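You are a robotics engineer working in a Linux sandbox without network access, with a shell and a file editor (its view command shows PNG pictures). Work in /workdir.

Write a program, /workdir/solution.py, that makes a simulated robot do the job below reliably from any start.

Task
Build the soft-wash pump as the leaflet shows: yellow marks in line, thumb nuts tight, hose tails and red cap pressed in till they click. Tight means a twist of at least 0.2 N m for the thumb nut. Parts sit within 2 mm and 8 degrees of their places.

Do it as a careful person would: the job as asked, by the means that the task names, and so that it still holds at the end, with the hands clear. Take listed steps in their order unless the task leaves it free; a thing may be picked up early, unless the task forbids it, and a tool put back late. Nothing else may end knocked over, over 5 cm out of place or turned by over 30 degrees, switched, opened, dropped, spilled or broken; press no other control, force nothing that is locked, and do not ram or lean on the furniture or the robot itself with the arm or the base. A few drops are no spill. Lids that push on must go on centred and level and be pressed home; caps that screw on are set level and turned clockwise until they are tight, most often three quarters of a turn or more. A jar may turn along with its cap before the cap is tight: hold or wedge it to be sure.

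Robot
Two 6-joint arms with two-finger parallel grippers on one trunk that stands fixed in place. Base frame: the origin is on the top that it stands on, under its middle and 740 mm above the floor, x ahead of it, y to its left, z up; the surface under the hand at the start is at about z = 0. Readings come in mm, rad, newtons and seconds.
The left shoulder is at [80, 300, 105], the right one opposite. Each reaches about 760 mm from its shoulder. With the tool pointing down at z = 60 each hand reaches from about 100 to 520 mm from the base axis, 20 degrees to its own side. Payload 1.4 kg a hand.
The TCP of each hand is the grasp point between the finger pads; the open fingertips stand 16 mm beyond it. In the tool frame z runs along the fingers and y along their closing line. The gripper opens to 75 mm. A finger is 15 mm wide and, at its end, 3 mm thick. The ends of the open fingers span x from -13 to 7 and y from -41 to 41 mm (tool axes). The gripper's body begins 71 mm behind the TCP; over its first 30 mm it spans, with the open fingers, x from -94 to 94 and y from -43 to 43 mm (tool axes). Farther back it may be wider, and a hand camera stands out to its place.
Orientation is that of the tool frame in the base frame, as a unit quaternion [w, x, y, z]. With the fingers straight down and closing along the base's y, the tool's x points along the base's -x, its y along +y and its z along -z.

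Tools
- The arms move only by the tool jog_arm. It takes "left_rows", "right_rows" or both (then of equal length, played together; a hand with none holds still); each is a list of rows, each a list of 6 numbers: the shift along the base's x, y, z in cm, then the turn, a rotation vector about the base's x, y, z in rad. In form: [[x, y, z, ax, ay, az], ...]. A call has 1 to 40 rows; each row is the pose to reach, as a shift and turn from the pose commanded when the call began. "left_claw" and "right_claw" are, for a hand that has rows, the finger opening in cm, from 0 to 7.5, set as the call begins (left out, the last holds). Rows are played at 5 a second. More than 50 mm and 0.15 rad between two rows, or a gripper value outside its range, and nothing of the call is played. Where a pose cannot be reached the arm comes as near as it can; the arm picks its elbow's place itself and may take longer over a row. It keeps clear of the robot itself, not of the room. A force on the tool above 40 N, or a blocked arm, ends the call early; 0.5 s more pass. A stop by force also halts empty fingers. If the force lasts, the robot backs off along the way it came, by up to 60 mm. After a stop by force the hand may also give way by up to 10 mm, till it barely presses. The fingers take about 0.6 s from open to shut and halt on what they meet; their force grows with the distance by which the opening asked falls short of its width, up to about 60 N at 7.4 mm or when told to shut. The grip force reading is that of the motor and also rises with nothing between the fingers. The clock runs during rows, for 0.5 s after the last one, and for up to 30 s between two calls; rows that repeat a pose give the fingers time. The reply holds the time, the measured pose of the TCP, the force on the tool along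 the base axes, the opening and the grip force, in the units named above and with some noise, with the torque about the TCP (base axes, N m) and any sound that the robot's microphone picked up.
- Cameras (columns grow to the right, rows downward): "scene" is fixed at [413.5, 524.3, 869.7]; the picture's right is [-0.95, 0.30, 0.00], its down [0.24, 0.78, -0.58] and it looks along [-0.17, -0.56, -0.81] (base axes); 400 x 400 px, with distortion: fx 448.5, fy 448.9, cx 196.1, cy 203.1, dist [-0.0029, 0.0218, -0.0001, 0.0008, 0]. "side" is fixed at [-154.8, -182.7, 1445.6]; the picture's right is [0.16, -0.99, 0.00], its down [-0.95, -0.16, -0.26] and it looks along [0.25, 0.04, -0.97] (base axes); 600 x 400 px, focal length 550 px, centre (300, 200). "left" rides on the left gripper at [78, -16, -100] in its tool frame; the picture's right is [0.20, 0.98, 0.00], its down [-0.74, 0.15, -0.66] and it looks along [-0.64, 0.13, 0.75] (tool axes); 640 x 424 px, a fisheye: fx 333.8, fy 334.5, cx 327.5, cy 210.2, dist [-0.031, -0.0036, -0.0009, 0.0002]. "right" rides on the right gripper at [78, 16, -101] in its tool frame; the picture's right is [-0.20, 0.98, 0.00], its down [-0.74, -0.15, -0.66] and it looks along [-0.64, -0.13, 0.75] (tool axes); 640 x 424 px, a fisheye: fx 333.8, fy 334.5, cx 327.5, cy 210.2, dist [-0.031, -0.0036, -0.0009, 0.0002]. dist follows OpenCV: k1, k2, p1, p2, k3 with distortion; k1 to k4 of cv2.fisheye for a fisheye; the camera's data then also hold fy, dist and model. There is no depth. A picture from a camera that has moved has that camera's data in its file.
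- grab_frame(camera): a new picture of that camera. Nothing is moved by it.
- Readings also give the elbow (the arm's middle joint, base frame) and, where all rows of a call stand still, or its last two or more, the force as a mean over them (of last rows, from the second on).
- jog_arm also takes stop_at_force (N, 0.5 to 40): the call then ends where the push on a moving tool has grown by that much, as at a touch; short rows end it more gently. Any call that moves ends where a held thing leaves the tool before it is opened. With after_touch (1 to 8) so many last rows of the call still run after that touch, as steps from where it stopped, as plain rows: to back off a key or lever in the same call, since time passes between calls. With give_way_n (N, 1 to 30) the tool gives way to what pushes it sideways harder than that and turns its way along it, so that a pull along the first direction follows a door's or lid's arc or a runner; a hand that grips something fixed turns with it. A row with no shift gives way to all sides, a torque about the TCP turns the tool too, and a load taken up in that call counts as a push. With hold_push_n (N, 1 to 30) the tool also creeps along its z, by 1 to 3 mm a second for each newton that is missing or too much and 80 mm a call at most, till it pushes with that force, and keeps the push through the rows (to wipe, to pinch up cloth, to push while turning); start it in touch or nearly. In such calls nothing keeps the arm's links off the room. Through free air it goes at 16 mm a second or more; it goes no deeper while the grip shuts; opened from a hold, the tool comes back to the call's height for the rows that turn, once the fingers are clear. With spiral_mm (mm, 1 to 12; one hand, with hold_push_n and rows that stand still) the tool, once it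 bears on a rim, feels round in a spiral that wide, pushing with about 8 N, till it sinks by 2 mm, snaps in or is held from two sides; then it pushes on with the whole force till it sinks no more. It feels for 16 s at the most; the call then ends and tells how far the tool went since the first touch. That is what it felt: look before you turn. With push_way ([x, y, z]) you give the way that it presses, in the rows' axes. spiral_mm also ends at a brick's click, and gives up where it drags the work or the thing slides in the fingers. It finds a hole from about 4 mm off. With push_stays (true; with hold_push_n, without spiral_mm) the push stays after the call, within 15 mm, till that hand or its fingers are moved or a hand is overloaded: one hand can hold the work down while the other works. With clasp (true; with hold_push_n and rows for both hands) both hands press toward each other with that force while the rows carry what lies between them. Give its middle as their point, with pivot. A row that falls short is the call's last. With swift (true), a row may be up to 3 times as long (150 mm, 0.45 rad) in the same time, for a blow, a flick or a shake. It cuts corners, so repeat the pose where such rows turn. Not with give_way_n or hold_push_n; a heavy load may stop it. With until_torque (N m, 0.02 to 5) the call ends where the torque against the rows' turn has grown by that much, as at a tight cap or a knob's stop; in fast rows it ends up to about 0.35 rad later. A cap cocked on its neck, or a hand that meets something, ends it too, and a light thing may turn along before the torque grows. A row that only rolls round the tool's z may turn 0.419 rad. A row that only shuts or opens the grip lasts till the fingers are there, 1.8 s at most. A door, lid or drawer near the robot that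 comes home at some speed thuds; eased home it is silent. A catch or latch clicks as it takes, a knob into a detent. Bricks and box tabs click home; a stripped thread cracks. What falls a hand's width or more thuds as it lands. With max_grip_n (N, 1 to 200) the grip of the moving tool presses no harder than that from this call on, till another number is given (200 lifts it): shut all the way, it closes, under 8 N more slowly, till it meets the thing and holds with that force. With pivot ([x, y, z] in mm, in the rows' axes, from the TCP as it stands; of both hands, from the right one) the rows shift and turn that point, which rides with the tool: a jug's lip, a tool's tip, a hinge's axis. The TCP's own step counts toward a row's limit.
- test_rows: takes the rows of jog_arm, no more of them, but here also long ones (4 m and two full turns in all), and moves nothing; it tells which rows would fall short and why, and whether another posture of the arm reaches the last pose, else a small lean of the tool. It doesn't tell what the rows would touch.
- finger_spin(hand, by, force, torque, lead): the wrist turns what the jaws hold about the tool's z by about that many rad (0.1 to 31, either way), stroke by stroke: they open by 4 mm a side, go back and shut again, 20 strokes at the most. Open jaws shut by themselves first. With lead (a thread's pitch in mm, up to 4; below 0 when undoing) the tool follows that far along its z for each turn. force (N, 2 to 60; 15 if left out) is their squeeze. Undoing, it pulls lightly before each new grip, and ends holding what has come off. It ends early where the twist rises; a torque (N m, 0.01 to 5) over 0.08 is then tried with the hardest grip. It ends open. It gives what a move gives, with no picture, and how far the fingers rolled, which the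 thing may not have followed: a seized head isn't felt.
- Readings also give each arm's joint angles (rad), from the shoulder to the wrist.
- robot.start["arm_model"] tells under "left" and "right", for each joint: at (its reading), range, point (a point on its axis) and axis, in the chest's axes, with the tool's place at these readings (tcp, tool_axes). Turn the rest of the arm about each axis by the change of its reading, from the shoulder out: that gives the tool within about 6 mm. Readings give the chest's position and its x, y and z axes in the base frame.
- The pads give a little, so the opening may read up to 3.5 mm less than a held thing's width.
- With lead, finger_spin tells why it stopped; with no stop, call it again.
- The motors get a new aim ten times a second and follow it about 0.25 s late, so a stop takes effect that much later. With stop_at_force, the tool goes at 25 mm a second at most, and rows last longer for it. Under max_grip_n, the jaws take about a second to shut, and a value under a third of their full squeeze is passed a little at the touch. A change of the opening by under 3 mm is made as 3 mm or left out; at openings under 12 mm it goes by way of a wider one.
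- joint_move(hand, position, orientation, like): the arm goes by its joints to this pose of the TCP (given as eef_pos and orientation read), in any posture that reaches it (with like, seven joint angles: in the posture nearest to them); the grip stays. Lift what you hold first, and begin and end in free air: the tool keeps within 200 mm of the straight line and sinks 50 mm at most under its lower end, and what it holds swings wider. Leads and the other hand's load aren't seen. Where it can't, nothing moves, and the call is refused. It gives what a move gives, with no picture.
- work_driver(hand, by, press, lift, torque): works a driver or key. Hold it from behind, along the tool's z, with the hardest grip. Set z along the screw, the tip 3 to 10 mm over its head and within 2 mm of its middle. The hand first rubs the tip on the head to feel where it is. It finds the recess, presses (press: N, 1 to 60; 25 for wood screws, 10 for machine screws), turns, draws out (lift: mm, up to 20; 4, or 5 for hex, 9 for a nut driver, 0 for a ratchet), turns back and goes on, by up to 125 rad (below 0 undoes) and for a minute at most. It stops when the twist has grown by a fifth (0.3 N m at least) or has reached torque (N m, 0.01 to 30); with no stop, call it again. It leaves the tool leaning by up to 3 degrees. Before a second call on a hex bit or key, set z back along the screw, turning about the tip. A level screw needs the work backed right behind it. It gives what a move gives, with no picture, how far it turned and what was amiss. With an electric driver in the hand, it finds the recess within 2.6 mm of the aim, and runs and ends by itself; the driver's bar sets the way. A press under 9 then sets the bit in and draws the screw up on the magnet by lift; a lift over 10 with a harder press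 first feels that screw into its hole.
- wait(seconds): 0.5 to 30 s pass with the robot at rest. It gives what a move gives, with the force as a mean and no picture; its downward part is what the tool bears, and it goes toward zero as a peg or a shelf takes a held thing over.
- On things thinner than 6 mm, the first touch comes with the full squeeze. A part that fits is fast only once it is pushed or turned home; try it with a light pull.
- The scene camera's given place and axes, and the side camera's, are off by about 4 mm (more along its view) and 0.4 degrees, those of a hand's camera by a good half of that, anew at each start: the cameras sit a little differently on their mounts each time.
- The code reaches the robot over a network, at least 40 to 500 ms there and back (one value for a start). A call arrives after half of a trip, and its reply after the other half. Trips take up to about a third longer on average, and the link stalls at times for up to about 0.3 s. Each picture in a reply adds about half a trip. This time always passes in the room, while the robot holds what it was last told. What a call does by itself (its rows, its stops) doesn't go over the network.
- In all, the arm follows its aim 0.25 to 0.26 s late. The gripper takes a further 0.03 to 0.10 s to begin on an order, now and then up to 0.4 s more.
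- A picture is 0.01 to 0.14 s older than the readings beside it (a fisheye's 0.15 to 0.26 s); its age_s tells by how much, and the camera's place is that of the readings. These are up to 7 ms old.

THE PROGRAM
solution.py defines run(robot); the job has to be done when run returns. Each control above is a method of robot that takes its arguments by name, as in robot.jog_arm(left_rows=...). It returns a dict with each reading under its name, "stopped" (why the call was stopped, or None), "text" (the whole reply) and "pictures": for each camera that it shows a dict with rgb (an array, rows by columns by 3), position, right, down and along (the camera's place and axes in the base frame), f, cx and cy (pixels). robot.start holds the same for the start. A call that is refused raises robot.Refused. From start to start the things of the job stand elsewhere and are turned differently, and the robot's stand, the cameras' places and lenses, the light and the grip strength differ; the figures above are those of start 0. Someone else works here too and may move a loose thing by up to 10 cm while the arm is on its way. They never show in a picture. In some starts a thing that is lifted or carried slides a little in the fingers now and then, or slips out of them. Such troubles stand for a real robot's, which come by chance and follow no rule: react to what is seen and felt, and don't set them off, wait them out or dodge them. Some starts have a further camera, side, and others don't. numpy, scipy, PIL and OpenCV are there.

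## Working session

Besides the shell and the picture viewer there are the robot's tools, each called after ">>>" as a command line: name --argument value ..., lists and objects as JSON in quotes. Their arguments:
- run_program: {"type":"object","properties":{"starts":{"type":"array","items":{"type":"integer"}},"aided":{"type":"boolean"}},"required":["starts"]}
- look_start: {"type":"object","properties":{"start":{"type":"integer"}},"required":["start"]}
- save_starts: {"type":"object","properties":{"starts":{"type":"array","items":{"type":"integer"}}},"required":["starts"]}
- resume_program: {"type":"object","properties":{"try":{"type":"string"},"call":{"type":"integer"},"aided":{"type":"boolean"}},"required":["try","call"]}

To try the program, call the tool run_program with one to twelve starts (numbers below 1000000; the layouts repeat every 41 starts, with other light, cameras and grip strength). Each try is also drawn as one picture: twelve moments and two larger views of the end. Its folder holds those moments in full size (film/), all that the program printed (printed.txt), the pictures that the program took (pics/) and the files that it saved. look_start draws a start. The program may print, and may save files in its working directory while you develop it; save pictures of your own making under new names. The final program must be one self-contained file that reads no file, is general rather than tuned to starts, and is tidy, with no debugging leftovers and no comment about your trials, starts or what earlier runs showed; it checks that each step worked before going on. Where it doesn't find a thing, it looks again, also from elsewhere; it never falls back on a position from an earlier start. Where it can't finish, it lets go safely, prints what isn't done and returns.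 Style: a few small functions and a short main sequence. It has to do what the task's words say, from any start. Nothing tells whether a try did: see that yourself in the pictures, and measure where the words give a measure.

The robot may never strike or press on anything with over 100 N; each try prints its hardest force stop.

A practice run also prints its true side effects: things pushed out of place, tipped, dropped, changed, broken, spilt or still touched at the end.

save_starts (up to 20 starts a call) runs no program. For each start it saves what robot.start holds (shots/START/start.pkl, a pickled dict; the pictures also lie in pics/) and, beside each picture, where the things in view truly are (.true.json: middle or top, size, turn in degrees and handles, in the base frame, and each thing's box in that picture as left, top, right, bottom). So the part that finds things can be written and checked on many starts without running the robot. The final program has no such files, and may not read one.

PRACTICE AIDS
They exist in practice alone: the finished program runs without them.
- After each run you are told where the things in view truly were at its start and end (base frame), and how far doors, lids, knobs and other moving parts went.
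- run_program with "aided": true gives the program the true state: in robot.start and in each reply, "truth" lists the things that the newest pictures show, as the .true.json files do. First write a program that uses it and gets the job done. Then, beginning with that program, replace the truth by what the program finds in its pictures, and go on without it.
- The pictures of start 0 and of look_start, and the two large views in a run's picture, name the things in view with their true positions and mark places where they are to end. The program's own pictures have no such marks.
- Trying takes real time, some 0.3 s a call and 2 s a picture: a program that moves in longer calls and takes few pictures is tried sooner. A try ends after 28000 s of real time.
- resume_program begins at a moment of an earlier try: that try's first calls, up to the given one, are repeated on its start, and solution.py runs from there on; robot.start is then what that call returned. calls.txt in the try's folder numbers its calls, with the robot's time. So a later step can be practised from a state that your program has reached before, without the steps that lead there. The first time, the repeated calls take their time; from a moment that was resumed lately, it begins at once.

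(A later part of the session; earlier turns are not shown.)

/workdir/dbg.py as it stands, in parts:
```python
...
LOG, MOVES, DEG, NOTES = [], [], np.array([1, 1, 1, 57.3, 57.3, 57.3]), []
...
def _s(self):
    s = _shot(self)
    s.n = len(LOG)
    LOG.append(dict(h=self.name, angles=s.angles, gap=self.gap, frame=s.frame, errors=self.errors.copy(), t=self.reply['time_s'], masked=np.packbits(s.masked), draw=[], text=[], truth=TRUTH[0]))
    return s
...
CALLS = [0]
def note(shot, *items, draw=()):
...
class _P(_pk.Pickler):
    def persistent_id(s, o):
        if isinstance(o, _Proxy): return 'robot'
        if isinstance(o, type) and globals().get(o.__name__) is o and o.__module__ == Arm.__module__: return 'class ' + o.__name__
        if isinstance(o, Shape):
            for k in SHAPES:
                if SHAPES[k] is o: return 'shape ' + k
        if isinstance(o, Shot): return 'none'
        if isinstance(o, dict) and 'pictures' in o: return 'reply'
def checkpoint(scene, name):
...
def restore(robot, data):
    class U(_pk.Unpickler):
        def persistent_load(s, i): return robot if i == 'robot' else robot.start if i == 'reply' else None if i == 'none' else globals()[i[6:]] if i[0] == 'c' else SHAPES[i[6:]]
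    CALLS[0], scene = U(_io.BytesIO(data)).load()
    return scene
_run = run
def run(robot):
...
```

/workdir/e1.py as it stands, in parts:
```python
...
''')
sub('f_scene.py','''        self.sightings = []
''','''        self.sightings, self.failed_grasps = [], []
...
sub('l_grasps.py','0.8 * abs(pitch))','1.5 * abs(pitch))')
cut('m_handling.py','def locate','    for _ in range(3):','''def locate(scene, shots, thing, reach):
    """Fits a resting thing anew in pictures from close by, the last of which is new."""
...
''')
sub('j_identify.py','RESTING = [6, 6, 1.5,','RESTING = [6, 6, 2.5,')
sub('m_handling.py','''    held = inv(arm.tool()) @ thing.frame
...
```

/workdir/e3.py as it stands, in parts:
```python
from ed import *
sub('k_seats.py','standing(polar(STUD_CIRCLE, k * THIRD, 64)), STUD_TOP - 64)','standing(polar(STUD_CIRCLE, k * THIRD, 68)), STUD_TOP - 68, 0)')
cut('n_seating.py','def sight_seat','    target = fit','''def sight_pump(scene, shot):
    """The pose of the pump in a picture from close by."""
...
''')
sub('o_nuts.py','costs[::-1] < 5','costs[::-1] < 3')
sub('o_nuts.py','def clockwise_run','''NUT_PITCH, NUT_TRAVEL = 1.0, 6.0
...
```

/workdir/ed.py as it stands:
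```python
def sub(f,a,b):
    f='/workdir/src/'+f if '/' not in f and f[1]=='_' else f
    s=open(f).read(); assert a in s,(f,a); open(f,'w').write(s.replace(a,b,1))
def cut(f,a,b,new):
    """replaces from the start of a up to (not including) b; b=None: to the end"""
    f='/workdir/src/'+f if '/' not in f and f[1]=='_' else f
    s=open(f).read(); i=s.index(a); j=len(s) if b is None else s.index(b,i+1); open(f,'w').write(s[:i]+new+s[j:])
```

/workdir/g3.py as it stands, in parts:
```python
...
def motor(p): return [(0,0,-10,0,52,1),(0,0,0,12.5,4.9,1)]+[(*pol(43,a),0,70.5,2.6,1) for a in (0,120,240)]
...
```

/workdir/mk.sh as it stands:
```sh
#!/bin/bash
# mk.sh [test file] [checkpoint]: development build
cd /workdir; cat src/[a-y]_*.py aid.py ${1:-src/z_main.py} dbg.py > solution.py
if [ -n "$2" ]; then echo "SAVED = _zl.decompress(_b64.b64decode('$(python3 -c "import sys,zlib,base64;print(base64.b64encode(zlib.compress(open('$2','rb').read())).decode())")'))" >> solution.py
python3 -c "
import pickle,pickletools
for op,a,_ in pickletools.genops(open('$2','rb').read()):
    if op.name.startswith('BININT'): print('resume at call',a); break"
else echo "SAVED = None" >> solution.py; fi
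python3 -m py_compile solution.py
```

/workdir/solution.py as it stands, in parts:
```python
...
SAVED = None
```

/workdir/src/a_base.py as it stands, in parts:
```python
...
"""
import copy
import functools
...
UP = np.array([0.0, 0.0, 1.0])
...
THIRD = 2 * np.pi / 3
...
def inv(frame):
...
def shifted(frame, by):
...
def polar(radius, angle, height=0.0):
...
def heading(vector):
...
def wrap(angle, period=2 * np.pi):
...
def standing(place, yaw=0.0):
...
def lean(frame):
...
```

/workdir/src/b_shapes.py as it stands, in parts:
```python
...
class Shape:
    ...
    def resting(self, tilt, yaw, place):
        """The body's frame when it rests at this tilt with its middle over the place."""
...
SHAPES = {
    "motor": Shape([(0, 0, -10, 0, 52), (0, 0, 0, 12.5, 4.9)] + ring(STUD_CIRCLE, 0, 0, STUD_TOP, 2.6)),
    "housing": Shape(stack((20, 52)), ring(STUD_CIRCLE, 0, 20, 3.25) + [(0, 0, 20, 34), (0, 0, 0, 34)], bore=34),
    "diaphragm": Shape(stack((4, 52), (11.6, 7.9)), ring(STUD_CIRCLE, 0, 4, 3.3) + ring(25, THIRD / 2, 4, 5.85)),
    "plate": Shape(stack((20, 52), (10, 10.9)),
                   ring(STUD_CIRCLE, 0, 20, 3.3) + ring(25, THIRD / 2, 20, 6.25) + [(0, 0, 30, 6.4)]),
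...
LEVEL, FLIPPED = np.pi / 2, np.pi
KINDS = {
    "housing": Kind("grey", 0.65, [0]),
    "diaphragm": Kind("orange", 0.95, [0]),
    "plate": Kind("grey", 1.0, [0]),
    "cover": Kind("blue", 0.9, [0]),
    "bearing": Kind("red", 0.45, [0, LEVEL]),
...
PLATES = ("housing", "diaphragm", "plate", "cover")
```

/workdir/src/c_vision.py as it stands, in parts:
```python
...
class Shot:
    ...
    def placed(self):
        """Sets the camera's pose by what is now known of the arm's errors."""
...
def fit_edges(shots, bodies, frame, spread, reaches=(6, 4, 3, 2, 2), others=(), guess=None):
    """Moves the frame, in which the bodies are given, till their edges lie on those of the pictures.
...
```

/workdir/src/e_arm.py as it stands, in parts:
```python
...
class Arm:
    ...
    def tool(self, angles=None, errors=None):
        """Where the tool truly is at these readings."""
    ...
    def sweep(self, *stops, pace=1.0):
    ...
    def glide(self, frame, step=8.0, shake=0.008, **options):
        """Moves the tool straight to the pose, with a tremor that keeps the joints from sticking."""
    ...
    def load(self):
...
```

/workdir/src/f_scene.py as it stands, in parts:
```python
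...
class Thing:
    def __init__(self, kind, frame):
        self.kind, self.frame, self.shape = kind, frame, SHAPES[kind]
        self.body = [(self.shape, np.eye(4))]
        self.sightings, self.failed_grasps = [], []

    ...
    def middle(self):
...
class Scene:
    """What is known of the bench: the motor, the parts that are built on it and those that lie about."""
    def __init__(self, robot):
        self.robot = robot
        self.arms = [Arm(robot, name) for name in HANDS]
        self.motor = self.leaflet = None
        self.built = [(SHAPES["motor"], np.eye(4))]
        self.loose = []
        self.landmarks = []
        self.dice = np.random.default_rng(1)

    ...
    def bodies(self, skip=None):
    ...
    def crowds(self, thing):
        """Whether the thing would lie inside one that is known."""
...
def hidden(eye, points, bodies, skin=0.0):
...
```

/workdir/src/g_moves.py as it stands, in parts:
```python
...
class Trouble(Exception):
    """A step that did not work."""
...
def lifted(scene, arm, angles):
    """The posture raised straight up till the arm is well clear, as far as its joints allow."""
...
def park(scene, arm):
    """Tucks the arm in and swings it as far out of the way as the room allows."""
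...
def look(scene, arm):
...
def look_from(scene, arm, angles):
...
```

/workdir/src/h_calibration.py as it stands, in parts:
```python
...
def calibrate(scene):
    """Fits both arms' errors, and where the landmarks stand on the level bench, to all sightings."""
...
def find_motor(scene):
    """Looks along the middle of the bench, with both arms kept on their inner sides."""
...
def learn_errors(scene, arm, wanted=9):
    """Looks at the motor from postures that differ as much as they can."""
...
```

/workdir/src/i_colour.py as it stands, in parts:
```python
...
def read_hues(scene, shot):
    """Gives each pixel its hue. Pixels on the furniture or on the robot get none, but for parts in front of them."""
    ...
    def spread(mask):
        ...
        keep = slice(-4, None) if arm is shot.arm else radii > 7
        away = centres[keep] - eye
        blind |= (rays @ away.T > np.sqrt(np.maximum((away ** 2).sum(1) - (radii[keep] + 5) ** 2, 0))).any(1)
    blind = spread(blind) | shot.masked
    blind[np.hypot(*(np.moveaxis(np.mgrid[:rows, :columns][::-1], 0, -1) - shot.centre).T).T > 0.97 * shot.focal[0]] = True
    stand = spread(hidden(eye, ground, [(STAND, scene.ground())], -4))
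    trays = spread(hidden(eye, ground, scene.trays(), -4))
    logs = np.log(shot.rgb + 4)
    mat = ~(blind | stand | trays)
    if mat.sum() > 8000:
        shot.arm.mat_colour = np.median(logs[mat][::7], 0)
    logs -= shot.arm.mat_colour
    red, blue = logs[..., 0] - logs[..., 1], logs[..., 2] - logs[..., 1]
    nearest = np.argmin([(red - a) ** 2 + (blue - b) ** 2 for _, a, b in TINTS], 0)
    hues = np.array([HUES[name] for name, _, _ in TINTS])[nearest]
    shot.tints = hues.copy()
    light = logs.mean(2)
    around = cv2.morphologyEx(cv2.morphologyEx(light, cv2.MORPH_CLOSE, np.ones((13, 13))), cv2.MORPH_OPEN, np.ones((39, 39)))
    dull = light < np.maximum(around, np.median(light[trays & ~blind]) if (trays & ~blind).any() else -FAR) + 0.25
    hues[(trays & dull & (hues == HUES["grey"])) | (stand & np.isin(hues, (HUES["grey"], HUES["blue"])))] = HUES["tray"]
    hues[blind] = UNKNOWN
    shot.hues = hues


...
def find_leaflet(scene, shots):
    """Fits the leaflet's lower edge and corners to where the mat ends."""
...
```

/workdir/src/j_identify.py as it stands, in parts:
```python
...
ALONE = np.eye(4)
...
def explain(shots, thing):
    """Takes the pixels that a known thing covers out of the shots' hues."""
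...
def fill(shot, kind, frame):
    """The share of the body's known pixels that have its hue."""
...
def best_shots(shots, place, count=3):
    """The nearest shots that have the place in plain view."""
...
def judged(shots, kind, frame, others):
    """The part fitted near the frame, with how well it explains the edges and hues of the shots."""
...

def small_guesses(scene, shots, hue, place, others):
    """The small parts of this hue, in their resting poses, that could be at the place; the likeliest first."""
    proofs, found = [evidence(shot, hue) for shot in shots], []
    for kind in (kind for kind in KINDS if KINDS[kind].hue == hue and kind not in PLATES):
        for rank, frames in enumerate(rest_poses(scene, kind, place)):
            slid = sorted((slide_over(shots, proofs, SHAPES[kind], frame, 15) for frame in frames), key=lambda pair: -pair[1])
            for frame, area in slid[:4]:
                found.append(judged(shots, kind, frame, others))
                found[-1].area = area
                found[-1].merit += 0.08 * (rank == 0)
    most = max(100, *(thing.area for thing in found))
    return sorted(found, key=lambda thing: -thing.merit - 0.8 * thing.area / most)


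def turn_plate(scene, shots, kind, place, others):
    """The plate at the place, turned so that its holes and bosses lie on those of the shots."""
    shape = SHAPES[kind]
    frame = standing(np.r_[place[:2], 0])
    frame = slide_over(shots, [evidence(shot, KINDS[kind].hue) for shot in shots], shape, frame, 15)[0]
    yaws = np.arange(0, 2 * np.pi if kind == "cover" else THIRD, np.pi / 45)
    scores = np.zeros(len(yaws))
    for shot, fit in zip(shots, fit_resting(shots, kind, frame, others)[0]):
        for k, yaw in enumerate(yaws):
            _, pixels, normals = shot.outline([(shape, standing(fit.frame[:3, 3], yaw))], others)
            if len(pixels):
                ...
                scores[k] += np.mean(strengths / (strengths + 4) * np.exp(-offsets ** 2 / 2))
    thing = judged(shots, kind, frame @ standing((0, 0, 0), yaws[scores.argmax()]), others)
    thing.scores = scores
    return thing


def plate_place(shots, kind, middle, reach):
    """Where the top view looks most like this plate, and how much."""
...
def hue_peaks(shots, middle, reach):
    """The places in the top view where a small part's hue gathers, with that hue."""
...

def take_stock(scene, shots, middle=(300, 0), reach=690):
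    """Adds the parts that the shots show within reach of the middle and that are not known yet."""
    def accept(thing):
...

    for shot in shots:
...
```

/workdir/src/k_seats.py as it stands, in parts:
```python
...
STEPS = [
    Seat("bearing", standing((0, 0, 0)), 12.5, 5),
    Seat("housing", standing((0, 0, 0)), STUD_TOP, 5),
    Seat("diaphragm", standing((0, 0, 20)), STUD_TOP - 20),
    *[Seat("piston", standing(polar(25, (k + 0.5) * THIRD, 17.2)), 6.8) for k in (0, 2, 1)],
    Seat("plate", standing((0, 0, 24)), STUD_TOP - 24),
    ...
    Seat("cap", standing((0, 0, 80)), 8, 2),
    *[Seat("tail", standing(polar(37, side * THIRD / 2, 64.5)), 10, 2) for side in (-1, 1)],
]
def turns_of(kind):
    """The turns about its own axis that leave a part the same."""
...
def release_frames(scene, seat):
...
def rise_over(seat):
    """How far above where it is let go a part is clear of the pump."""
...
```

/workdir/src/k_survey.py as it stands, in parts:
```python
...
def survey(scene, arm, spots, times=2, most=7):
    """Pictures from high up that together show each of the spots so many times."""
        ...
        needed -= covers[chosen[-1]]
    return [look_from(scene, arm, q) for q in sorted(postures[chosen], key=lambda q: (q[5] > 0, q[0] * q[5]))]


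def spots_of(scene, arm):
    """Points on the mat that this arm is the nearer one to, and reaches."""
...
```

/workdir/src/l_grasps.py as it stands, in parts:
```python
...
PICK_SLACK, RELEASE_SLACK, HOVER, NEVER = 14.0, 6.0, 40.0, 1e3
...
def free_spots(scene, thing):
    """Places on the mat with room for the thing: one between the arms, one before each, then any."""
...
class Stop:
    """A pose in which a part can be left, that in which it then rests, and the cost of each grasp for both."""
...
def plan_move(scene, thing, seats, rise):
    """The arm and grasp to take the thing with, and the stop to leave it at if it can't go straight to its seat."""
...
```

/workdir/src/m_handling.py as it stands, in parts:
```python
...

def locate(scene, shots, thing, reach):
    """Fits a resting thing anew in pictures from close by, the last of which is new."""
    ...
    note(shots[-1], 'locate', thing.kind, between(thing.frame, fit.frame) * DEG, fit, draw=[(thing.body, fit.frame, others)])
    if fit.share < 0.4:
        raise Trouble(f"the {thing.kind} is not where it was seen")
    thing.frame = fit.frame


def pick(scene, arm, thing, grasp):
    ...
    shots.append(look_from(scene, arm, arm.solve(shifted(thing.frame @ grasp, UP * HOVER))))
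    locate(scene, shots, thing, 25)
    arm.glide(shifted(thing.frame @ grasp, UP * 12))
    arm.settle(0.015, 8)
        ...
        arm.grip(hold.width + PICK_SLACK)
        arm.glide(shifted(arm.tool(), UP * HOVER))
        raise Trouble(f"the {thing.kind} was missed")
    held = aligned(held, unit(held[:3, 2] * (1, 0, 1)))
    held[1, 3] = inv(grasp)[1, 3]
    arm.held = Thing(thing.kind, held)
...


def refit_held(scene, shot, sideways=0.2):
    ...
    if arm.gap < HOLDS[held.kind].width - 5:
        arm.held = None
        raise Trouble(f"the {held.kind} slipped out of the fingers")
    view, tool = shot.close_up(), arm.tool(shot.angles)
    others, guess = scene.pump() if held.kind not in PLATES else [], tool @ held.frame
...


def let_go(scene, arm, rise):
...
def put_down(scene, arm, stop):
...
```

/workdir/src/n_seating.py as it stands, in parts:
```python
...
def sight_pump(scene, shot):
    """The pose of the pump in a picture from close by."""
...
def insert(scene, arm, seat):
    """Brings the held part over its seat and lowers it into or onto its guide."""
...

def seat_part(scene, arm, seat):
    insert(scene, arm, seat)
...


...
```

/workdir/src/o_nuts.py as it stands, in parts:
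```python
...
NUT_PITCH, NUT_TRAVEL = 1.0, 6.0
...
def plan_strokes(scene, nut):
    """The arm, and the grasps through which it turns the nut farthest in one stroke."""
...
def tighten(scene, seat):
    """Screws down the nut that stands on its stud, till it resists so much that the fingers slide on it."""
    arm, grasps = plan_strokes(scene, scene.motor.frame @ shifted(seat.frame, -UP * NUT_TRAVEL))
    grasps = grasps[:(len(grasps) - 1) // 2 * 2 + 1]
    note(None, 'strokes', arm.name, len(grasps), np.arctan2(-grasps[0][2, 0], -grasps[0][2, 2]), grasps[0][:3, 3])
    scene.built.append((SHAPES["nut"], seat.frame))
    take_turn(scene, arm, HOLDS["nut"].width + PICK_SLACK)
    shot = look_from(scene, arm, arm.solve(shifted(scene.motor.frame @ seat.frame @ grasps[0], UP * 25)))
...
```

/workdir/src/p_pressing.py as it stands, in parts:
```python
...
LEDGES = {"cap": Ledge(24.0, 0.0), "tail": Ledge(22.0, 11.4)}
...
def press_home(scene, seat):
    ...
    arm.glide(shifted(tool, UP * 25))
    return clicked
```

```bash
cd /workdir && python3 - <<'E'
from ed import *
sub('k_seats.py','standing(polar(37, side * THIRD / 2, 64.5)), 10, 2)','standing(polar(37, side * THIRD / 2, 63)), 11.5, 3.5)')
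# hues close up
sub('i_colour.py','''    mat = ~(blind | stand | trays)
''','''    mat = ~(blind | stand | trays | spread(hidden(eye, ground, scene.bodies(), -4)))
''')
sub('i_colour.py','''    around = cv2.morphologyEx(cv2.morphologyEx(light, cv2.MORPH_CLOSE, np.ones((13, 13))), cv2.MORPH_OPEN, np.ones((39, 39)))
''','''    size = int(13 * max(1, 260 / eye[2]))
    around = cv2.morphologyEx(cv2.morphologyEx(light, cv2.MORPH_CLOSE, np.ones((size,) * 2)), cv2.MORPH_OPEN, np.ones((3 * size,) * 2))
''')
sub('j_identify.py','''    thing = judged(shots, kind, frame @ standing((0, 0, 0), yaws[scores.argmax()]), others)
    thing.scores = scores
    return thing
''','''    return judged(shots, kind, frame @ standing((0, 0, 0), yaws[scores.argmax()]), others)
''')
sub('j_identify.py','def turn_plate(scene, shots','def turn_plate(shots')
sub('j_identify.py','def small_guesses(scene, shots, hue, place, others):\n    """The small parts of this hue, in their resting poses, that could be at the place; the likeliest first."""',
 'def small_part(scene, shots, hue, place, others):\n    """Of the small parts of this hue, in all their resting poses, the one that is likeliest at the place."""')
sub('j_identify.py','''    return sorted(found, key=lambda thing: -thing.merit - 0.8 * thing.area / most)''','''    note(None, 'guesses', *['%s %.0f e%.2f f%.2f a%.0f =%.2f;' % (g.kind, 57.3 * lean(g.frame), g.edges, g.fill, g.area, g.merit + 0.8 * g.area / most) for g in sorted(found, key=lambda thing: -thing.merit - 0.8 * thing.area / most)[:3]])
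    return max(found, key=lambda thing: thing.merit + 0.8 * thing.area / most)''')
cut('j_identify.py','def take_stock',None,'''def read_unexplained(scene, shots, skip=None):
    """Gives the shots the hues of all that is not known."""
    for shot in shots:
        read_hues(scene, shot.placed())
    for thing in scene.loose:
        if thing is not skip:
            explain(shots, thing)


def convinces(thing, edges):
    return thing.edges > edges and thing.fill > 0.6 * KINDS[thing.kind].share


def take_stock(scene, shots, middle=(300, 0), reach=690):
    """Adds the parts that the shots show within reach of the middle and that are not known yet."""
    def accept(thing):
        if convinces(thing, 0.42) and thing.middle[0] > 30 and not scene.crowds(thing):
            note(None, 'FOUND', thing.kind, thing.middle, 57.3 * lean(thing.frame), thing.edges, thing.fill)
            scene.loose.append(thing)
            explain(shots, thing)

    read_unexplained(scene, shots)
    for kind in PLATES:
        if not any(shape is SHAPES[kind] for shape, _ in scene.bodies()):
            place, score = plate_place(shots, kind, middle, reach)
            if score > 0.6 and best_shots(shots, place):
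                accept(turn_plate(best_shots(shots, place), kind, place, scene.bodies()))
    for hue, place in hue_peaks(shots, middle, reach):
        if best_shots(shots, place):
            accept(small_part(scene, best_shots(shots, place), hue, place, scene.bodies()))
''')
sub('f_scene.py','self.sightings, self.failed_grasps = [], []','self.sightings, self.close_ups, self.failed_grasps = [], [], []')
sub('f_scene.py','''        self.loose = []
''','''        self.loose, self.last_seen = [], None
''')
open('src/k_survey.py','a').write('''

def missing(scene):
    """The kinds of which fewer parts are known than the pump needs."""
    known = [shape for shape, _ in scene.bodies()]
    return [kind for kind in KINDS if known.count(SHAPES[kind]) < sum(seat.kind == kind for seat in STEPS)]


def look_over_bench(scene):
    """Finds the leaflet and the parts in pictures of the whole bench."""
    shots = [shot for arm in scene.arms[::-1] for shot in survey(scene, arm, spots_of(scene, arm))]
    note(None, 'SURVEY', [shot.n for shot in shots])
    if scene.leaflet is None:
        read_unexplained(scene, shots)
        find_leaflet(scene, shots)
    take_stock(scene, shots)


def look_around(scene, place):
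    """Finds the parts near a place."""
    spots = np.array([(x, y, 12.0) for x in range(-120, 121, 30) for y in range(-120, 121, 30)]) + place * (1, 1, 0)
    arm = min(scene.arms, key=lambda arm: np.linalg.norm(place - arm.chain.base))
    shots = survey(scene, arm, spots, 2, 4)
    note(None, 'AROUND', place, [shot.n for shot in shots])
    take_stock(scene, shots, place, 150)


def seek(scene, kind):
    """A loose part of this kind. What is missing is looked for where it was last seen, then everywhere."""
    if scene.last_seen is not None:
        look_around(scene, scene.last_seen)
        scene.last_seen = None
        if missing(scene):
            look_over_bench(scene)
    for _ in range(3):
        things = [thing for thing in scene.loose if thing.kind == kind]
        if things:
            return min(things, key=lambda thing: len(thing.failed_grasps))
        look_over_bench(scene)
    raise Trouble(f"no {kind} was found")
''')
sub('k_survey.py','''    return [look_from(scene, arm, q) for q in sorted(postures[chosen], key=lambda q: (q[5] > 0, q[0] * q[5]))]
''','''    shots = []
    for angles in sorted(postures[chosen], key=lambda q: (q[5] > 0, q[0] * q[5])):
        with contextlib.suppress(Trouble):
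            shots.append(look_from(scene, arm, angles))
    return shots
''')
sub('a_base.py','import copy','import contextlib\nimport copy')
sub('m_handling.py','''def locate(scene''','''def lose(scene, thing, place):
    """Forgets where the thing is, so that it will be looked for."""
    scene.loose = [other for other in scene.loose if other is not thing]
    scene.last_seen = place
    return Trouble(f"the {thing.kind} is not where it was")


def inspect(scene, shot, thing):
    """Makes sure, in a picture from close by, that the thing is there and lies as was thought."""
    shots, others = thing.close_ups + [shot], scene.bodies(thing)
    read_unexplained(scene, shots, thing)
    if thing.kind in PLATES:
        found = turn_plate(shots, thing.kind, thing.middle, others)
        turn = wrap(heading(found.frame[:3, 0]) - heading(thing.frame[:3, 0]), 2 * np.pi / len(turns_of(thing.kind)))
    else:
        found = small_part(scene, shots, KINDS[thing.kind].hue, thing.middle, others)
        turn = np.linalg.norm(found.frame[:3, 2] - thing.frame[:3, 2])
    note(shot, 'INSPECT', thing.kind, found.kind, found.middle - thing.middle, 57.3 * turn, found.edges, found.fill, draw=[(found.body, found.frame, others)])
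    if not convinces(found, 0.33) or fill(shot, found.kind, found.frame) < 0.5 * KINDS[found.kind].share:
        raise lose(scene, thing, thing.middle)
    if found.kind != thing.kind or abs(turn) > 0.3 or np.linalg.norm(found.middle - thing.middle) > 15:
        found.close_ups = shots[-2:]
        scene.loose[scene.loose.index(thing)] = found
        raise Trouble(f"the {thing.kind} lies otherwise than was thought")
    thing.frame = shifted(thing.frame, (found.middle - thing.middle) * (1, 1, 0))


def locate(scene''')
sub('m_handling.py','''    if fit.share < 0.4:
        raise Trouble(f"the {thing.kind} is not where it was seen")
''','''    if fit.share < 0.3:
        raise lose(scene, thing, thing.middle)
''')
sub('m_handling.py','''    locate(scene, shots, thing, 25)
''','''    inspect(scene, shots[0], thing)
    locate(scene, shots, thing, 8)
''')
sub('m_handling.py','''        arm.glide(shifted(arm.tool(), UP * HOVER))
''','''        arm.glide(shifted(arm.tool(), UP * HOVER))
        thing.failed_grasps.append(grasp)
        thing.close_ups = []
''')
sub('m_handling.py','''        arm.held = None
        raise Trouble(f"the {held.kind} slipped out of the fingers")
''','''        arm.held = None
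        raise lose(scene, held, arm.tool()[:3, 3])
''')
open('src/m_handling.py','a').write('''

def set_aside(scene, arm):
    """Lays the held part on a free spot, in any pose in which it rests."""
    thing = arm.held
    for spot in itertools.islice(free_spots(scene, thing), 8):
        for tilt in KINDS[thing.kind].rests:
            for yaw in np.arange(12 if thing.kind in PLATES or 0 < tilt < FLIPPED else 1) * np.pi / 6:
                with contextlib.suppress(Trouble):
                    return put_down(scene, arm, Stop(*[thing.shape.resting(tilt, yaw, spot)] * 2, None, None))
    raise Trouble(f"no place was found to put the {thing.kind} down")
''')
cut('n_seating.py','def seat_part',None,'''def check_seated(scene, arm, seat):
    """Measures, in a picture from above, how high the part stands over its seat."""
    shot, body = look(scene, arm), [(SHAPES[seat.kind], ALONE)]
    scene.built.append((SHAPES[seat.kind], seat.frame))
    pump = sight_pump(scene, shot).frame
    others = [(shape, pump @ at) for shape, at in scene.built[:-1]]
    fits = [fit_edges([shot], body, shifted(pump @ seat.frame, UP * height), [0.4, 0.4, 3, 0.02, 0.02, 0.02], (3, 2, 2), others)
            for height in (0, 3, 6, 10)]
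    note(shot, 'SEATED', seat.kind, *['%.1f/%.2f' % ((inv(pump @ seat.frame) @ fit.frame)[2, 3], fit.share) for fit in fits], draw=[(body, fits[0].frame, others)])


def fetch(scene, seat):
    """Picks up a part for the seat, by way of stops on the mat if its first grasp won't do; gives the arm."""
    for _ in range(5):
        thing = seek(scene, seat.kind)
        seats = release_frames(scene, seat)[:3 if seat.kind in PLATES else 1]
        arm, grasp, stop, cost = plan_move(scene, thing, seats, rise_over(seat))
        note(None, 'PLAN', seat.kind, arm.name, thing.middle, np.arctan2(-grasp[2, 0], -grasp[2, 2]), stop and stop.rest[:3, 3], cost)
        pick(scene, arm, thing, grasp)
        if stop is None:
            return arm
        put_down(scene, arm, stop)
    raise Trouble(f"the {seat.kind} could not be gripped the right way up")


def mount(scene, seat):
    arm = fetch(scene, seat)
    insert(scene, arm, seat)
    let_go(scene, arm, rise_over(seat) + 5)
    check_seated(scene, arm, seat)
    calibrate(scene)
''')
sub('o_nuts.py','''    arm, grasps = plan_strokes(scene, scene.motor.frame @ shifted(seat.frame, -UP * NUT_TRAVEL))
''','''    scene.built.pop()
    arm, grasps = plan_strokes(scene, scene.motor.frame @ shifted(seat.frame, -UP * NUT_TRAVEL))
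''')
sub('p_pressing.py','''    return clicked''','''    if not clicked:
        raise Trouble(f"the {seat.kind} did not click")''')
open('src/z_main.py','w').write('''

# ---------------------------------------------------------------- the job

def prepare(scene):
    """Finds the motor, learns the arms' errors by it, and finds the parts."""
    find_motor(scene)
    for arm in scene.arms:
        learn_errors(scene, arm)
    for _ in range(2):
        if missing(scene):
            look_over_bench(scene)


def free_hands(scene):
    """Lifts both hands clear and puts down what they hold."""
    for arm in scene.arms:
        if arm.held is not None:
            arm.glide(shifted(arm.tool(), UP * 20))
            set_aside(scene, arm)
        arm.sweep(lifted(scene, arm, arm.aim))


def persist(scene, step, seat, tries):
    """Does a step, and begins it anew with free hands for as long as it fails."""
    for _ in range(tries):
        try:
            return step(scene, seat)
        except (Trouble, scene.robot.Refused) as trouble:
            note(None, 'TROUBLE', trouble)
            print(f"Trying again: {trouble}")
            free_hands(scene)
    raise Trouble(f"the {seat.kind} failed too often")


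def build(scene):
    for seat in STEPS[scene.done:]:
        persist(scene, mount, seat, 10)
        if seat.kind == "nut":
            persist(scene, tighten, seat, 3)
        elif seat.kind in LEDGES:
            persist(scene, press_home, seat, 3)
        scene.done += 1
        checkpoint(scene, scene.done)


def run(robot):
    scene = restore(robot, SAVED) if SAVED else Scene(robot)
    try:
        if not SAVED: prepare(scene); checkpoint(scene, 0)
        build(scene)
        print("The pump is built.")
    except (Trouble, robot.Refused) as trouble:
        print(f"Stopped, as {trouble}. Not done:", ", ".join(seat.kind for seat in STEPS[scene.done:]))
    if scene.motor is not None:
        with contextlib.suppress(Trouble, robot.Refused):
            free_hands(scene)
            for arm in scene.arms:
                park(scene, arm)
''')
sub('f_scene.py','''        self.loose, self.last_seen = [], None
''','''        self.done = 0
        self.loose, self.last_seen = [], None
''')
sub('dbg.py',"        if isinstance(o, Shot): return 'none'\n","        if isinstance(o, Shot): return 'none'\n")
sub('dbg.py',"    CALLS[0], scene = U(_io.BytesIO(data)).load()\n","    CALLS[0], scene = U(_io.BytesIO(data)).load()\n    for t in scene.loose: t.close_ups = []\n")
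sub('dbg.py',"    s.n = len(LOG)\n","    s.n = len(LOG)\n")
E
./mk.sh; grep -n "landmarks" src/*.py
```

```text
src/f_scene.py:44:        self.landmarks = []
src/h_calibration.py:16:    """Fits both arms' errors, and where the landmarks stand on the level bench, to all sightings."""
src/h_calibration.py:17:    marks, size = scene.landmarks, len(Arm.SPREAD)
src/h_calibration.py:73:                scene.landmarks.append(scene.motor)
```

```bash
cd /workdir && python3 - <<'E'
from ed import *
sub('o_nuts.py','    scene.built.pop()\n','')
sub('o_nuts.py','    scene.built.append((SHAPES["nut"], seat.frame))\n','')
E
./mk.sh
```

```text
(no output)
```

>>> run_program --starts '[123,124,125,126,127,128]'

```text
start 123: the program ran to its end; ended at 732 s after 300 calls; force stops 0; side effects: none; picture: runs/032_start123/film.png
truly, at the start (base frame, mm): cam bearing middle [169.0, -188.0, 6.0], turned 81.0 degrees; drive housing middle [132.0, -71.0, 10.0], turned -18.0 degrees; diaphragm plate middle [184.0, 131.0, 8.0], turned -32.0 degrees; diaphragm piston middle [439.0, -160.0, 8.0], turned -177.0 degrees; inlet valve middle [90.0, -172.0, 8.0], turned -23.0 degrees; diaphragm piston middle [249.0, -56.0, 8.0], turned -21.0 degrees; inlet valve middle [205.0, -330.0, 8.0], turned 149.0 degrees; diaphragm piston middle [297.0, -492.0, 8.0], turned 52.0 degrees; inlet valve middle [218.0, -169.0, 8.0], turned 17.0 degrees; valve plate middle [419.0, 39.0, 15.0], turned -80.0 degrees; outlet valve middle [290.0, 22.0, 8.0], turned 2.0 degrees; pump cover middle [357.0, 222.0, 22.0], turned 23.0 degrees; thumb nut middle [385.0, -214.0, 13.0], turned -133.0 degrees; thumb nut middle [114.0, -223.0, 13.0], turned 93.0 degrees; thumb nut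 middle [303.0, -468.0, 13.0], turned -104.0 degrees; hose tail middle [530.0, -379.0, 8.0], turned 0.0 degrees
truly, at the end (base frame, mm): cam bearing middle [169.0, -188.0, 6.0], turned 81.0 degrees; drive housing middle [132.0, -71.0, 10.0], turned -18.0 degrees; diaphragm plate middle [184.0, 131.0, 8.0], turned -32.0 degrees; diaphragm piston middle [439.0, -160.0, 8.0], turned -177.0 degrees; inlet valve middle [90.0, -172.0, 8.0], turned -23.0 degrees; diaphragm piston middle [249.0, -56.0, 8.0], turned -21.0 degrees; inlet valve middle [205.0, -330.0, 8.0], turned 149.0 degrees; diaphragm piston middle [297.0, -492.0, 8.0], turned 52.0 degrees; inlet valve middle [218.0, -169.0, 8.0], turned 17.0 degrees; valve plate middle [419.0, 39.0, 15.0], turned -80.0 degrees; outlet valve middle [290.0, 22.0, 8.0], turned 2.0 degrees; pump cover middle [357.0, 222.0, 22.0], turned 23.0 degrees; thumb nut middle [385.0, -214.0, 13.0], turned -133.0 degrees; thumb nut middle [114.0, -223.0, 13.0], turned 93.0 degrees; thumb nut middle [303.0, -468.0, 13.0], turned -104.0 degrees; hose tail middle [530.0, -379.0, 8.0], turned 0.0 degrees
Trying again: the bearing is not where it was
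Trying again: the bearing is not where it was
Trying again: the bearing is not where it was
Trying again: the bearing is not where it was
Trying again: the bearing is not where it was
Trying again: the bearing is not where it was
Trying again: the bearing is not where it was
Trying again: the bearing is not where it was
Trying again: the bearing is not where it was
Trying again: the bearing is not where it was
Stopped, as the bearing failed too often. Not done: bearing, housing, diaphragm, piston, piston, piston, plate, inlet, inlet, inlet, outlet, cover, nut, nut, nut, cap, tail, tail

start 124: the program ran to its end; ended at 603 s after 287 calls; force stops 0; side effects: none; picture: runs/032_start124/film.png
truly, at the start (base frame, mm): cam bearing middle [179.0, -392.0, 6.0], turned 105.0 degrees; drive housing middle [186.0, -170.0, 10.0], turned 59.0 degrees; diaphragm plate middle [162.0, 4.0, 8.0], turned 24.0 degrees; diaphragm piston middle [445.0, -261.0, 8.0], turned -123.0 degrees; inlet valve middle [247.0, -514.0, 8.0], turned 147.0 degrees; diaphragm piston middle [484.0, -247.0, 8.0], turned -161.0 degrees; inlet valve middle [348.0, -555.0, 8.0], turned 116.0 degrees; diaphragm piston middle [481.0, -471.0, 8.0], turned 136.0 degrees; inlet valve middle [483.0, -303.0, 8.0], turned -160.0 degrees; valve plate middle [378.0, -47.0, 15.0], turned -85.0 degrees; outlet valve middle [197.0, -301.0, 8.0], turned -145.0 degrees; pump cover middle [513.0, 192.0, 22.0], turned -58.0 degrees; thumb nut middle [541.0, -476.0, 13.0], turned -109.0 degrees; thumb nut middle [105.0, -449.0, 13.0], turned 34.0 degrees; thumb nut middle [491.0, -562.0, 13.0], turned -87.0 degrees; hose tail middle [549.0, -566.0, 8.0], turned 41.0 degrees
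truly, at the end (base frame, mm): cam bearing middle [179.0, -392.0, 6.0], turned 105.0 degrees; drive housing middle [186.0, -170.0, 10.0], turned 59.0 degrees; diaphragm plate middle [162.0, 4.0, 8.0], turned 24.0 degrees; diaphragm piston middle [445.0, -261.0, 8.0], turned -123.0 degrees; inlet valve middle [247.0, -514.0, 8.0], turned 147.0 degrees; diaphragm piston middle [484.0, -247.0, 8.0], turned -161.0 degrees; inlet valve middle [348.0, -555.0, 8.0], turned 116.0 degrees; diaphragm piston middle [481.0, -471.0, 8.0], turned 136.0 degrees; inlet valve middle [483.0, -303.0, 8.0], turned -160.0 degrees; valve plate middle [378.0, -47.0, 15.0], turned -85.0 degrees; outlet valve middle [197.0, -301.0, 8.0], turned -145.0 degrees; pump cover middle [513.0, 192.0, 22.0], turned -58.0 degrees; thumb nut middle [541.0, -476.0, 13.0], turned -109.0 degrees; thumb nut middle [105.0, -449.0, 13.0], turned 34.0 degrees; thumb nut middle [491.0, -562.0, 13.0], turned -87.0 degrees; hose tail middle [549.0, -566.0, 8.0], turned 41.0 degrees
Trying again: the bearing is not where it was
Trying again: the bearing is not where it was
Trying again: the bearing is not where it was
Trying again: the bearing is not where it was
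Trying again: the bearing is not where it was
Trying again: the bearing is not where it was
Trying again: the bearing is not where it was
Trying again: the bearing is not where it was
Trying again: the bearing is not where it was
Trying again: the bearing is not where it was
Stopped, as the bearing failed too often. Not done: bearing, housing, diaphragm, piston, piston, piston, plate, inlet, inlet, inlet, outlet, cover, nut, nut, nut, cap, tail, tail

start 125: the program ran to its end; ended at 673 s after 285 calls; force stops 0; side effects: none; picture: runs/032_start125/film.png
truly, at the start (base frame, mm): cam bearing middle [422.0, -403.0, 6.0], turned 145.0 degrees; drive housing middle [115.0, 104.0, 10.0], turned -78.0 degrees; diaphragm plate middle [200.0, 284.0, 8.0], turned -1.0 degrees; diaphragm piston middle [175.0, -310.0, 8.0], turned 103.0 degrees; inlet valve middle [250.0, -124.0, 8.0], turned -9.0 degrees; diaphragm piston middle [176.0, -23.0, 8.0], turned -99.0 degrees; inlet valve middle [135.0, -62.0, 8.0], turned 176.0 degrees; diaphragm piston middle [179.0, -153.0, 8.0], turned 41.0 degrees; inlet valve middle [273.0, -82.0, 8.0], turned -128.0 degrees; valve plate middle [394.0, 148.0, 15.0], turned -77.0 degrees; outlet valve middle [484.0, -56.0, 8.0], turned -59.0 degrees; pump cover middle [482.0, 331.0, 22.0], turned -15.0 degrees; thumb nut middle [264.0, 80.0, 13.0], turned 63.0 degrees; thumb nut middle [237.0, -10.0, 13.0], turned -153.0 degrees; thumb nut middle [487.0, -326.0, 13.0], turned 133.0 degrees; hose tail middle [441.0, -1.0, 8.0], turned 4.0 degrees
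truly, at the end (base frame, mm): cam bearing middle [422.0, -403.0, 6.0], turned 145.0 degrees; drive housing middle [115.0, 104.0, 10.0], turned -78.0 degrees; diaphragm plate middle [200.0, 284.0, 8.0], turned -1.0 degrees; diaphragm piston middle [175.0, -310.0, 8.0], turned 103.0 degrees; inlet valve middle [250.0, -124.0, 8.0], turned -9.0 degrees; diaphragm piston middle [176.0, -23.0, 8.0], turned -99.0 degrees; inlet valve middle [135.0, -62.0, 8.0], turned 176.0 degrees; diaphragm piston middle [179.0, -153.0, 8.0], turned 41.0 degrees; inlet valve middle [273.0, -82.0, 8.0], turned -128.0 degrees; valve plate middle [394.0, 148.0, 15.0], turned -77.0 degrees; outlet valve middle [484.0, -56.0, 8.0], turned -59.0 degrees; pump cover middle [482.0, 331.0, 22.0], turned -15.0 degrees; thumb nut middle [264.0, 80.0, 13.0], turned 63.0 degrees; thumb nut middle [237.0, -10.0, 13.0], turned -153.0 degrees; thumb nut middle [487.0, -326.0, 13.0], turned 133.0 degrees; hose tail middle [441.0, -1.0, 8.0], turned 4.0 degrees
Trying again: the bearing is not where it was
Trying again: the bearing is not where it was
Trying again: the bearing is not where it was
Trying again: the bearing is not where it was
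Trying again: the bearing is not where it was
Trying again: the bearing is not where it was
Trying again: the bearing is not where it was
Trying again: the bearing is not where it was
Trying again: the bearing is not where it was
Trying again: the bearing is not where it was
Stopped, as the bearing failed too often. Not done: bearing, housing, diaphragm, piston, piston, piston, plate, inlet, inlet, inlet, outlet, cover, nut, nut, nut, cap, tail, tail

start 126: the program ran to its end; ended at 764 s after 297 calls; force stops 0; side effects: none; picture: runs/032_start126/film.png
truly, at the start (base frame, mm): cam bearing middle [292.0, -264.0, 6.0], turned 74.0 degrees; drive housing middle [138.0, 172.0, 10.0], turned -17.0 degrees; diaphragm plate middle [322.0, 451.0, 8.0], turned 81.0 degrees; diaphragm piston middle [410.0, -6.0, 8.0], turned -125.0 degrees; inlet valve middle [472.0, -126.0, 8.0], turned -131.0 degrees; diaphragm piston middle [145.0, -73.0, 8.0], turned -31.0 degrees; inlet valve middle [370.0, -308.0, 8.0], turned -7.0 degrees; diaphragm piston middle [249.0, 121.0, 8.0], turned 163.0 degrees; inlet valve middle [452.0, -21.0, 8.0], turned -102.0 degrees; valve plate middle [308.0, 248.0, 15.0], turned 100.0 degrees; outlet valve middle [93.0, -119.0, 8.0], turned -86.0 degrees; pump cover middle [546.0, 473.0, 22.0], turned 35.0 degrees; thumb nut middle [254.0, -141.0, 13.0], turned 107.0 degrees; thumb nut middle [455.0, 79.0, 13.0], turned -14.0 degrees; thumb nut middle [85.0, 8.0, 13.0], turned 137.0 degrees; hose tail middle [250.0, -32.0, 8.0], turned -145.0 degrees
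truly, at the end (base frame, mm): cam bearing middle [292.0, -264.0, 6.0], turned 74.0 degrees; drive housing middle [138.0, 172.0, 10.0], turned -17.0 degrees; diaphragm plate middle [322.0, 451.0, 8.0], turned 81.0 degrees; diaphragm piston middle [410.0, -6.0, 8.0], turned -125.0 degrees; inlet valve middle [472.0, -126.0, 8.0], turned -131.0 degrees; diaphragm piston middle [145.0, -73.0, 8.0], turned -31.0 degrees; inlet valve middle [370.0, -308.0, 8.0], turned -7.0 degrees; diaphragm piston middle [249.0, 121.0, 8.0], turned 163.0 degrees; inlet valve middle [452.0, -21.0, 8.0], turned -102.0 degrees; valve plate middle [308.0, 248.0, 15.0], turned 100.0 degrees; outlet valve middle [93.0, -119.0, 8.0], turned -86.0 degrees; pump cover middle [546.0, 473.0, 22.0], turned 35.0 degrees; thumb nut middle [254.0, -141.0, 13.0], turned 107.0 degrees; thumb nut middle [455.0, 79.0, 13.0], turned -14.0 degrees; thumb nut middle [85.0, 8.0, 13.0], turned 137.0 degrees; hose tail middle [250.0, -32.0, 8.0], turned -145.0 degrees
Trying again: the bearing is not where it was
Trying again: the bearing is not where it was
Trying again: the bearing is not where it was
Trying again: the bearing is not where it was
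Trying again: the bearing is not where it was
Trying again: the bearing is not where it was
Trying again: the bearing is not where it was
Trying again: the bearing is not where it was
Trying again: the bearing is not where it was
Trying again: the bearing is not where it was
Stopped, as the bearing failed too often. Not done: bearing, housing, diaphragm, piston, piston, piston, plate, inlet, inlet, inlet, outlet, cover, nut, nut, nut, cap, tail, tail

start 127: the program ran to its end; ended at 623 s after 273 calls; force stops 0; side effects: none; picture: runs/032_start127/film.png
truly, at the start (base frame, mm): cam bearing middle [243.0, 98.0, 6.0], turned -16.0 degrees; drive housing middle [197.0, 423.0, 10.0], turned 74.0 degrees; diaphragm plate middle [375.0, 534.0, 8.0], turned 111.0 degrees; diaphragm piston middle [472.0, 50.0, 8.0], turned -144.0 degrees; diaphragm piston middle [143.0, 223.0, 8.0], turned 22.0 degrees; inlet valve middle [228.0, -142.0, 8.0], turned 132.0 degrees; diaphragm piston middle [252.0, 272.0, 8.0], turned 180.0 degrees; inlet valve middle [183.0, 83.0, 8.0], turned 35.0 degrees; valve plate middle [360.0, 381.0, 15.0], turned -103.0 degrees; outlet valve middle [343.0, -183.0, 8.0], turned -44.0 degrees; pump cover middle [601.0, 462.0, 22.0], turned 92.0 degrees; thumb nut middle [497.0, -125.0, 13.0], turned -162.0 degrees; thumb nut middle [166.0, 173.0, 13.0], turned 41.0 degrees; thumb nut middle [102.0, 115.0, 13.0], turned -70.0 degrees; hose tail middle [465.0, 116.0, 8.0], turned -128.0 degrees; hose tail middle [114.0, -5.0, 8.0], turned -37.0 degrees
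truly, at the end (base frame, mm): cam bearing middle [243.0, 98.0, 6.0], turned -16.0 degrees; drive housing middle [197.0, 423.0, 10.0], turned 74.0 degrees; diaphragm plate middle [375.0, 534.0, 8.0], turned 111.0 degrees; diaphragm piston middle [472.0, 50.0, 8.0], turned -144.0 degrees; inlet valve middle [306.0, 92.0, 8.0], turned 155.0 degrees; diaphragm piston middle [143.0, 223.0, 8.0], turned 22.0 degrees; inlet valve middle [228.0, -142.0, 8.0], turned 132.0 degrees; diaphragm piston middle [252.0, 272.0, 8.0], turned 180.0 degrees; inlet valve middle [183.0, 83.0, 8.0], turned 35.0 degrees; valve plate middle [360.0, 381.0, 15.0], turned -103.0 degrees; outlet valve middle [343.0, -183.0, 8.0], turned -44.0 degrees; pump cover middle [601.0, 462.0, 22.0], turned 92.0 degrees; thumb nut middle [497.0, -125.0, 13.0], turned -162.0 degrees; thumb nut middle [166.0, 173.0, 13.0], turned 41.0 degrees; thumb nut middle [102.0, 115.0, 13.0], turned -70.0 degrees; hose tail middle [465.0, 116.0, 8.0], turned -128.0 degrees
Trying again: the bearing is not where it was
Trying again: the bearing is not where it was
Trying again: the bearing is not where it was
Trying again: the bearing is not where it was
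Trying again: the bearing is not where it was
Trying again: the bearing is not where it was
Trying again: the bearing is not where it was
Trying again: the bearing is not where it was
Trying again: the bearing is not where it was
Trying again: the bearing is not where it was
Stopped, as the bearing failed too often. Not done: bearing, housing, diaphragm, piston, piston, piston, plate, inlet, inlet, inlet, outlet, cover, nut, nut, nut, cap, tail, tail

start 128: the program ran to its end; ended at 606 s after 278 calls; force stops 0; side effects: none; picture: runs/032_start128/film.png
truly, at the start (base frame, mm): cam bearing middle [221.0, -8.0, 6.0], turned 92.0 degrees; drive housing middle [285.0, 235.0, 10.0], turned -90.0 degrees; diaphragm plate middle [190.0, 390.0, 8.0], turned 172.0 degrees; diaphragm piston middle [116.0, 96.0, 8.0], turned -68.0 degrees; inlet valve middle [204.0, 168.0, 8.0], turned -78.0 degrees; diaphragm piston middle [505.0, -186.0, 8.0], turned -31.0 degrees; inlet valve middle [217.0, 133.0, 8.0], turned -156.0 degrees; diaphragm piston middle [230.0, 50.0, 8.0], turned 29.0 degrees; inlet valve middle [93.0, -119.0, 8.0], turned -111.0 degrees; valve plate middle [419.0, 266.0, 15.0], turned 111.0 degrees; outlet valve middle [164.0, 120.0, 8.0], turned 6.0 degrees; pump cover middle [551.0, 428.0, 22.0], turned -147.0 degrees; thumb nut middle [221.0, -66.0, 13.0], turned 113.0 degrees; thumb nut middle [466.0, -254.0, 13.0], turned 108.0 degrees; thumb nut middle [190.0, -136.0, 13.0], turned 61.0 degrees; hose tail middle [257.0, -263.0, 8.0], turned 86.0 degrees
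truly, at the end (base frame, mm): cam bearing middle [221.0, -8.0, 6.0], turned 92.0 degrees; drive housing middle [285.0, 235.0, 10.0], turned -90.0 degrees; diaphragm plate middle [190.0, 390.0, 8.0], turned 172.0 degrees; diaphragm piston middle [116.0, 96.0, 8.0], turned -68.0 degrees; inlet valve middle [204.0, 168.0, 8.0], turned -78.0 degrees; diaphragm piston middle [505.0, -186.0, 8.0], turned -31.0 degrees; inlet valve middle [217.0, 133.0, 8.0], turned -156.0 degrees; diaphragm piston middle [230.0, 50.0, 8.0], turned 29.0 degrees; inlet valve middle [93.0, -119.0, 8.0], turned -111.0 degrees; valve plate middle [419.0, 266.0, 15.0], turned 111.0 degrees; outlet valve middle [164.0, 120.0, 8.0], turned 6.0 degrees; pump cover middle [551.0, 428.0, 22.0], turned -147.0 degrees; thumb nut middle [221.0, -66.0, 13.0], turned 113.0 degrees; thumb nut middle [466.0, -254.0, 13.0], turned 108.0 degrees; thumb nut middle [190.0, -136.0, 13.0], turned 61.0 degrees; hose tail middle [459.0, 1.0, 8.0], turned 131.0 degrees
Trying again: the bearing is not where it was
Trying again: the bearing is not where it was
Trying again: the bearing is not where it was
Trying again: the bearing is not where it was
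Trying again: the bearing is not where it was
Trying again: the bearing is not where it was
Trying again: the bearing lies otherwise than was thought
Trying again: the bearing is not where it was
Trying again: the bearing is not where it was
Trying again: the bearing is not where it was
Stopped, as the bearing failed too often. Not done: bearing, housing, diaphragm, piston, piston, piston, plate, inlet, inlet, inlet, outlet, cover, nut, nut, nut, cap, tail, tail
```

```bash
cd /workdir; for r in 123 125 128; do grep -m3 -B1 "INSPECT" runs/032_start$r/notes.txt | cut -c1-200; grep -c SURVEY runs/032_start$r/notes.txt; done; n=$(grep -m3 INSPECT runs/032_start123/notes.txt | sed 's/.*#\([0-9]*\).*/\1/'); python3 show.py 032_start123 $n -s 0.8
```

```text
c121 guesses bearing 0 e0.45 f0.23 a-102 =-0.36; bearing 90 e0.34 f0.20 a-95 =-0.52; bearing 90 e0.36 f0.21 a-102 =-0.55;
c121 #35 INSPECT bearing bearing [ 2.3 -6.5  0. ] 0.00 0.45 0.23
--
c140 guesses bearing 0 e0.71 f0.21 a-123 =-0.28; bearing 90 e0.35 f0.20 a-112 =-0.65; bearing 90 e0.28 f0.20 a-112 =-0.72;
c140 #39 INSPECT bearing bearing [ 3.6 -2.5  0. ] 0.00 0.71 0.21
--
c159 guesses bearing 0 e0.72 f0.21 a-130 =-0.34; bearing 90 e0.31 f0.17 a-122 =-0.79; bearing 90 e0.31 f0.17 a-122 =-0.79;
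c159 #43 INSPECT bearing bearing [ 2.7 -2.2  0. ] 0.00 0.72 0.21
1
c124 guesses bearing 0 e0.41 f0.16 a-182 =-1.10; bearing 90 e0.31 f0.12 a-166 =-1.19; bearing 90 e0.21 f0.12 a-166 =-1.29;
c124 #35 INSPECT bearing bearing [ 9.5 -1.3  0. ] 0.00 0.41 0.16
--
c141 guesses bearing 0 e0.66 f0.14 a-192 =-0.95; bearing 90 e0.35 f0.13 a-165 =-1.14; bearing 90 e0.27 f0.13 a-165 =-1.22;
c141 #39 INSPECT bearing bearing [2.  1.4 0. ] 0.00 0.66 0.14
--
c158 guesses bearing 0 e0.70 f0.14 a-186 =-0.87; bearing 90 e0.30 f0.13 a-164 =-1.18; bearing 90 e0.26 f0.13 a-164 =-1.22;
c158 #43 INSPECT bearing bearing [1.8 1.3 0. ] 0.00 0.70 0.14
1
c118 guesses bearing 0 e0.62 f0.23 a-116 =-0.30; bearing 90 e0.36 f0.19 a-135 =-0.83; bearing 90 e0.33 f0.19 a-135 =-0.86;
c118 #33 INSPECT bearing bearing [1.6 1.7 0. ] 0.00 0.62 0.23
--
c135 guesses bearing 0 e0.64 f0.24 a-94 =-0.09; bearing 90 e0.48 f0.20 a-129 =-0.66; bearing 90 e0.37 f0.20 a-121 =-0.71;
c135 #37 INSPECT bearing bearing [2.1 2.5 0. ] 0.00 0.64 0.24
--
c152 guesses bearing 0 e0.66 f0.23 a-108 =-0.19; bearing 90 e0.35 f0.20 a-127 =-0.76; bearing 90 e0.31 f0.20 a-127 =-0.81;
c152 #41 INSPECT bearing bearing [0.6 3.4 0. ] 0.00 0.66 0.23
1
```

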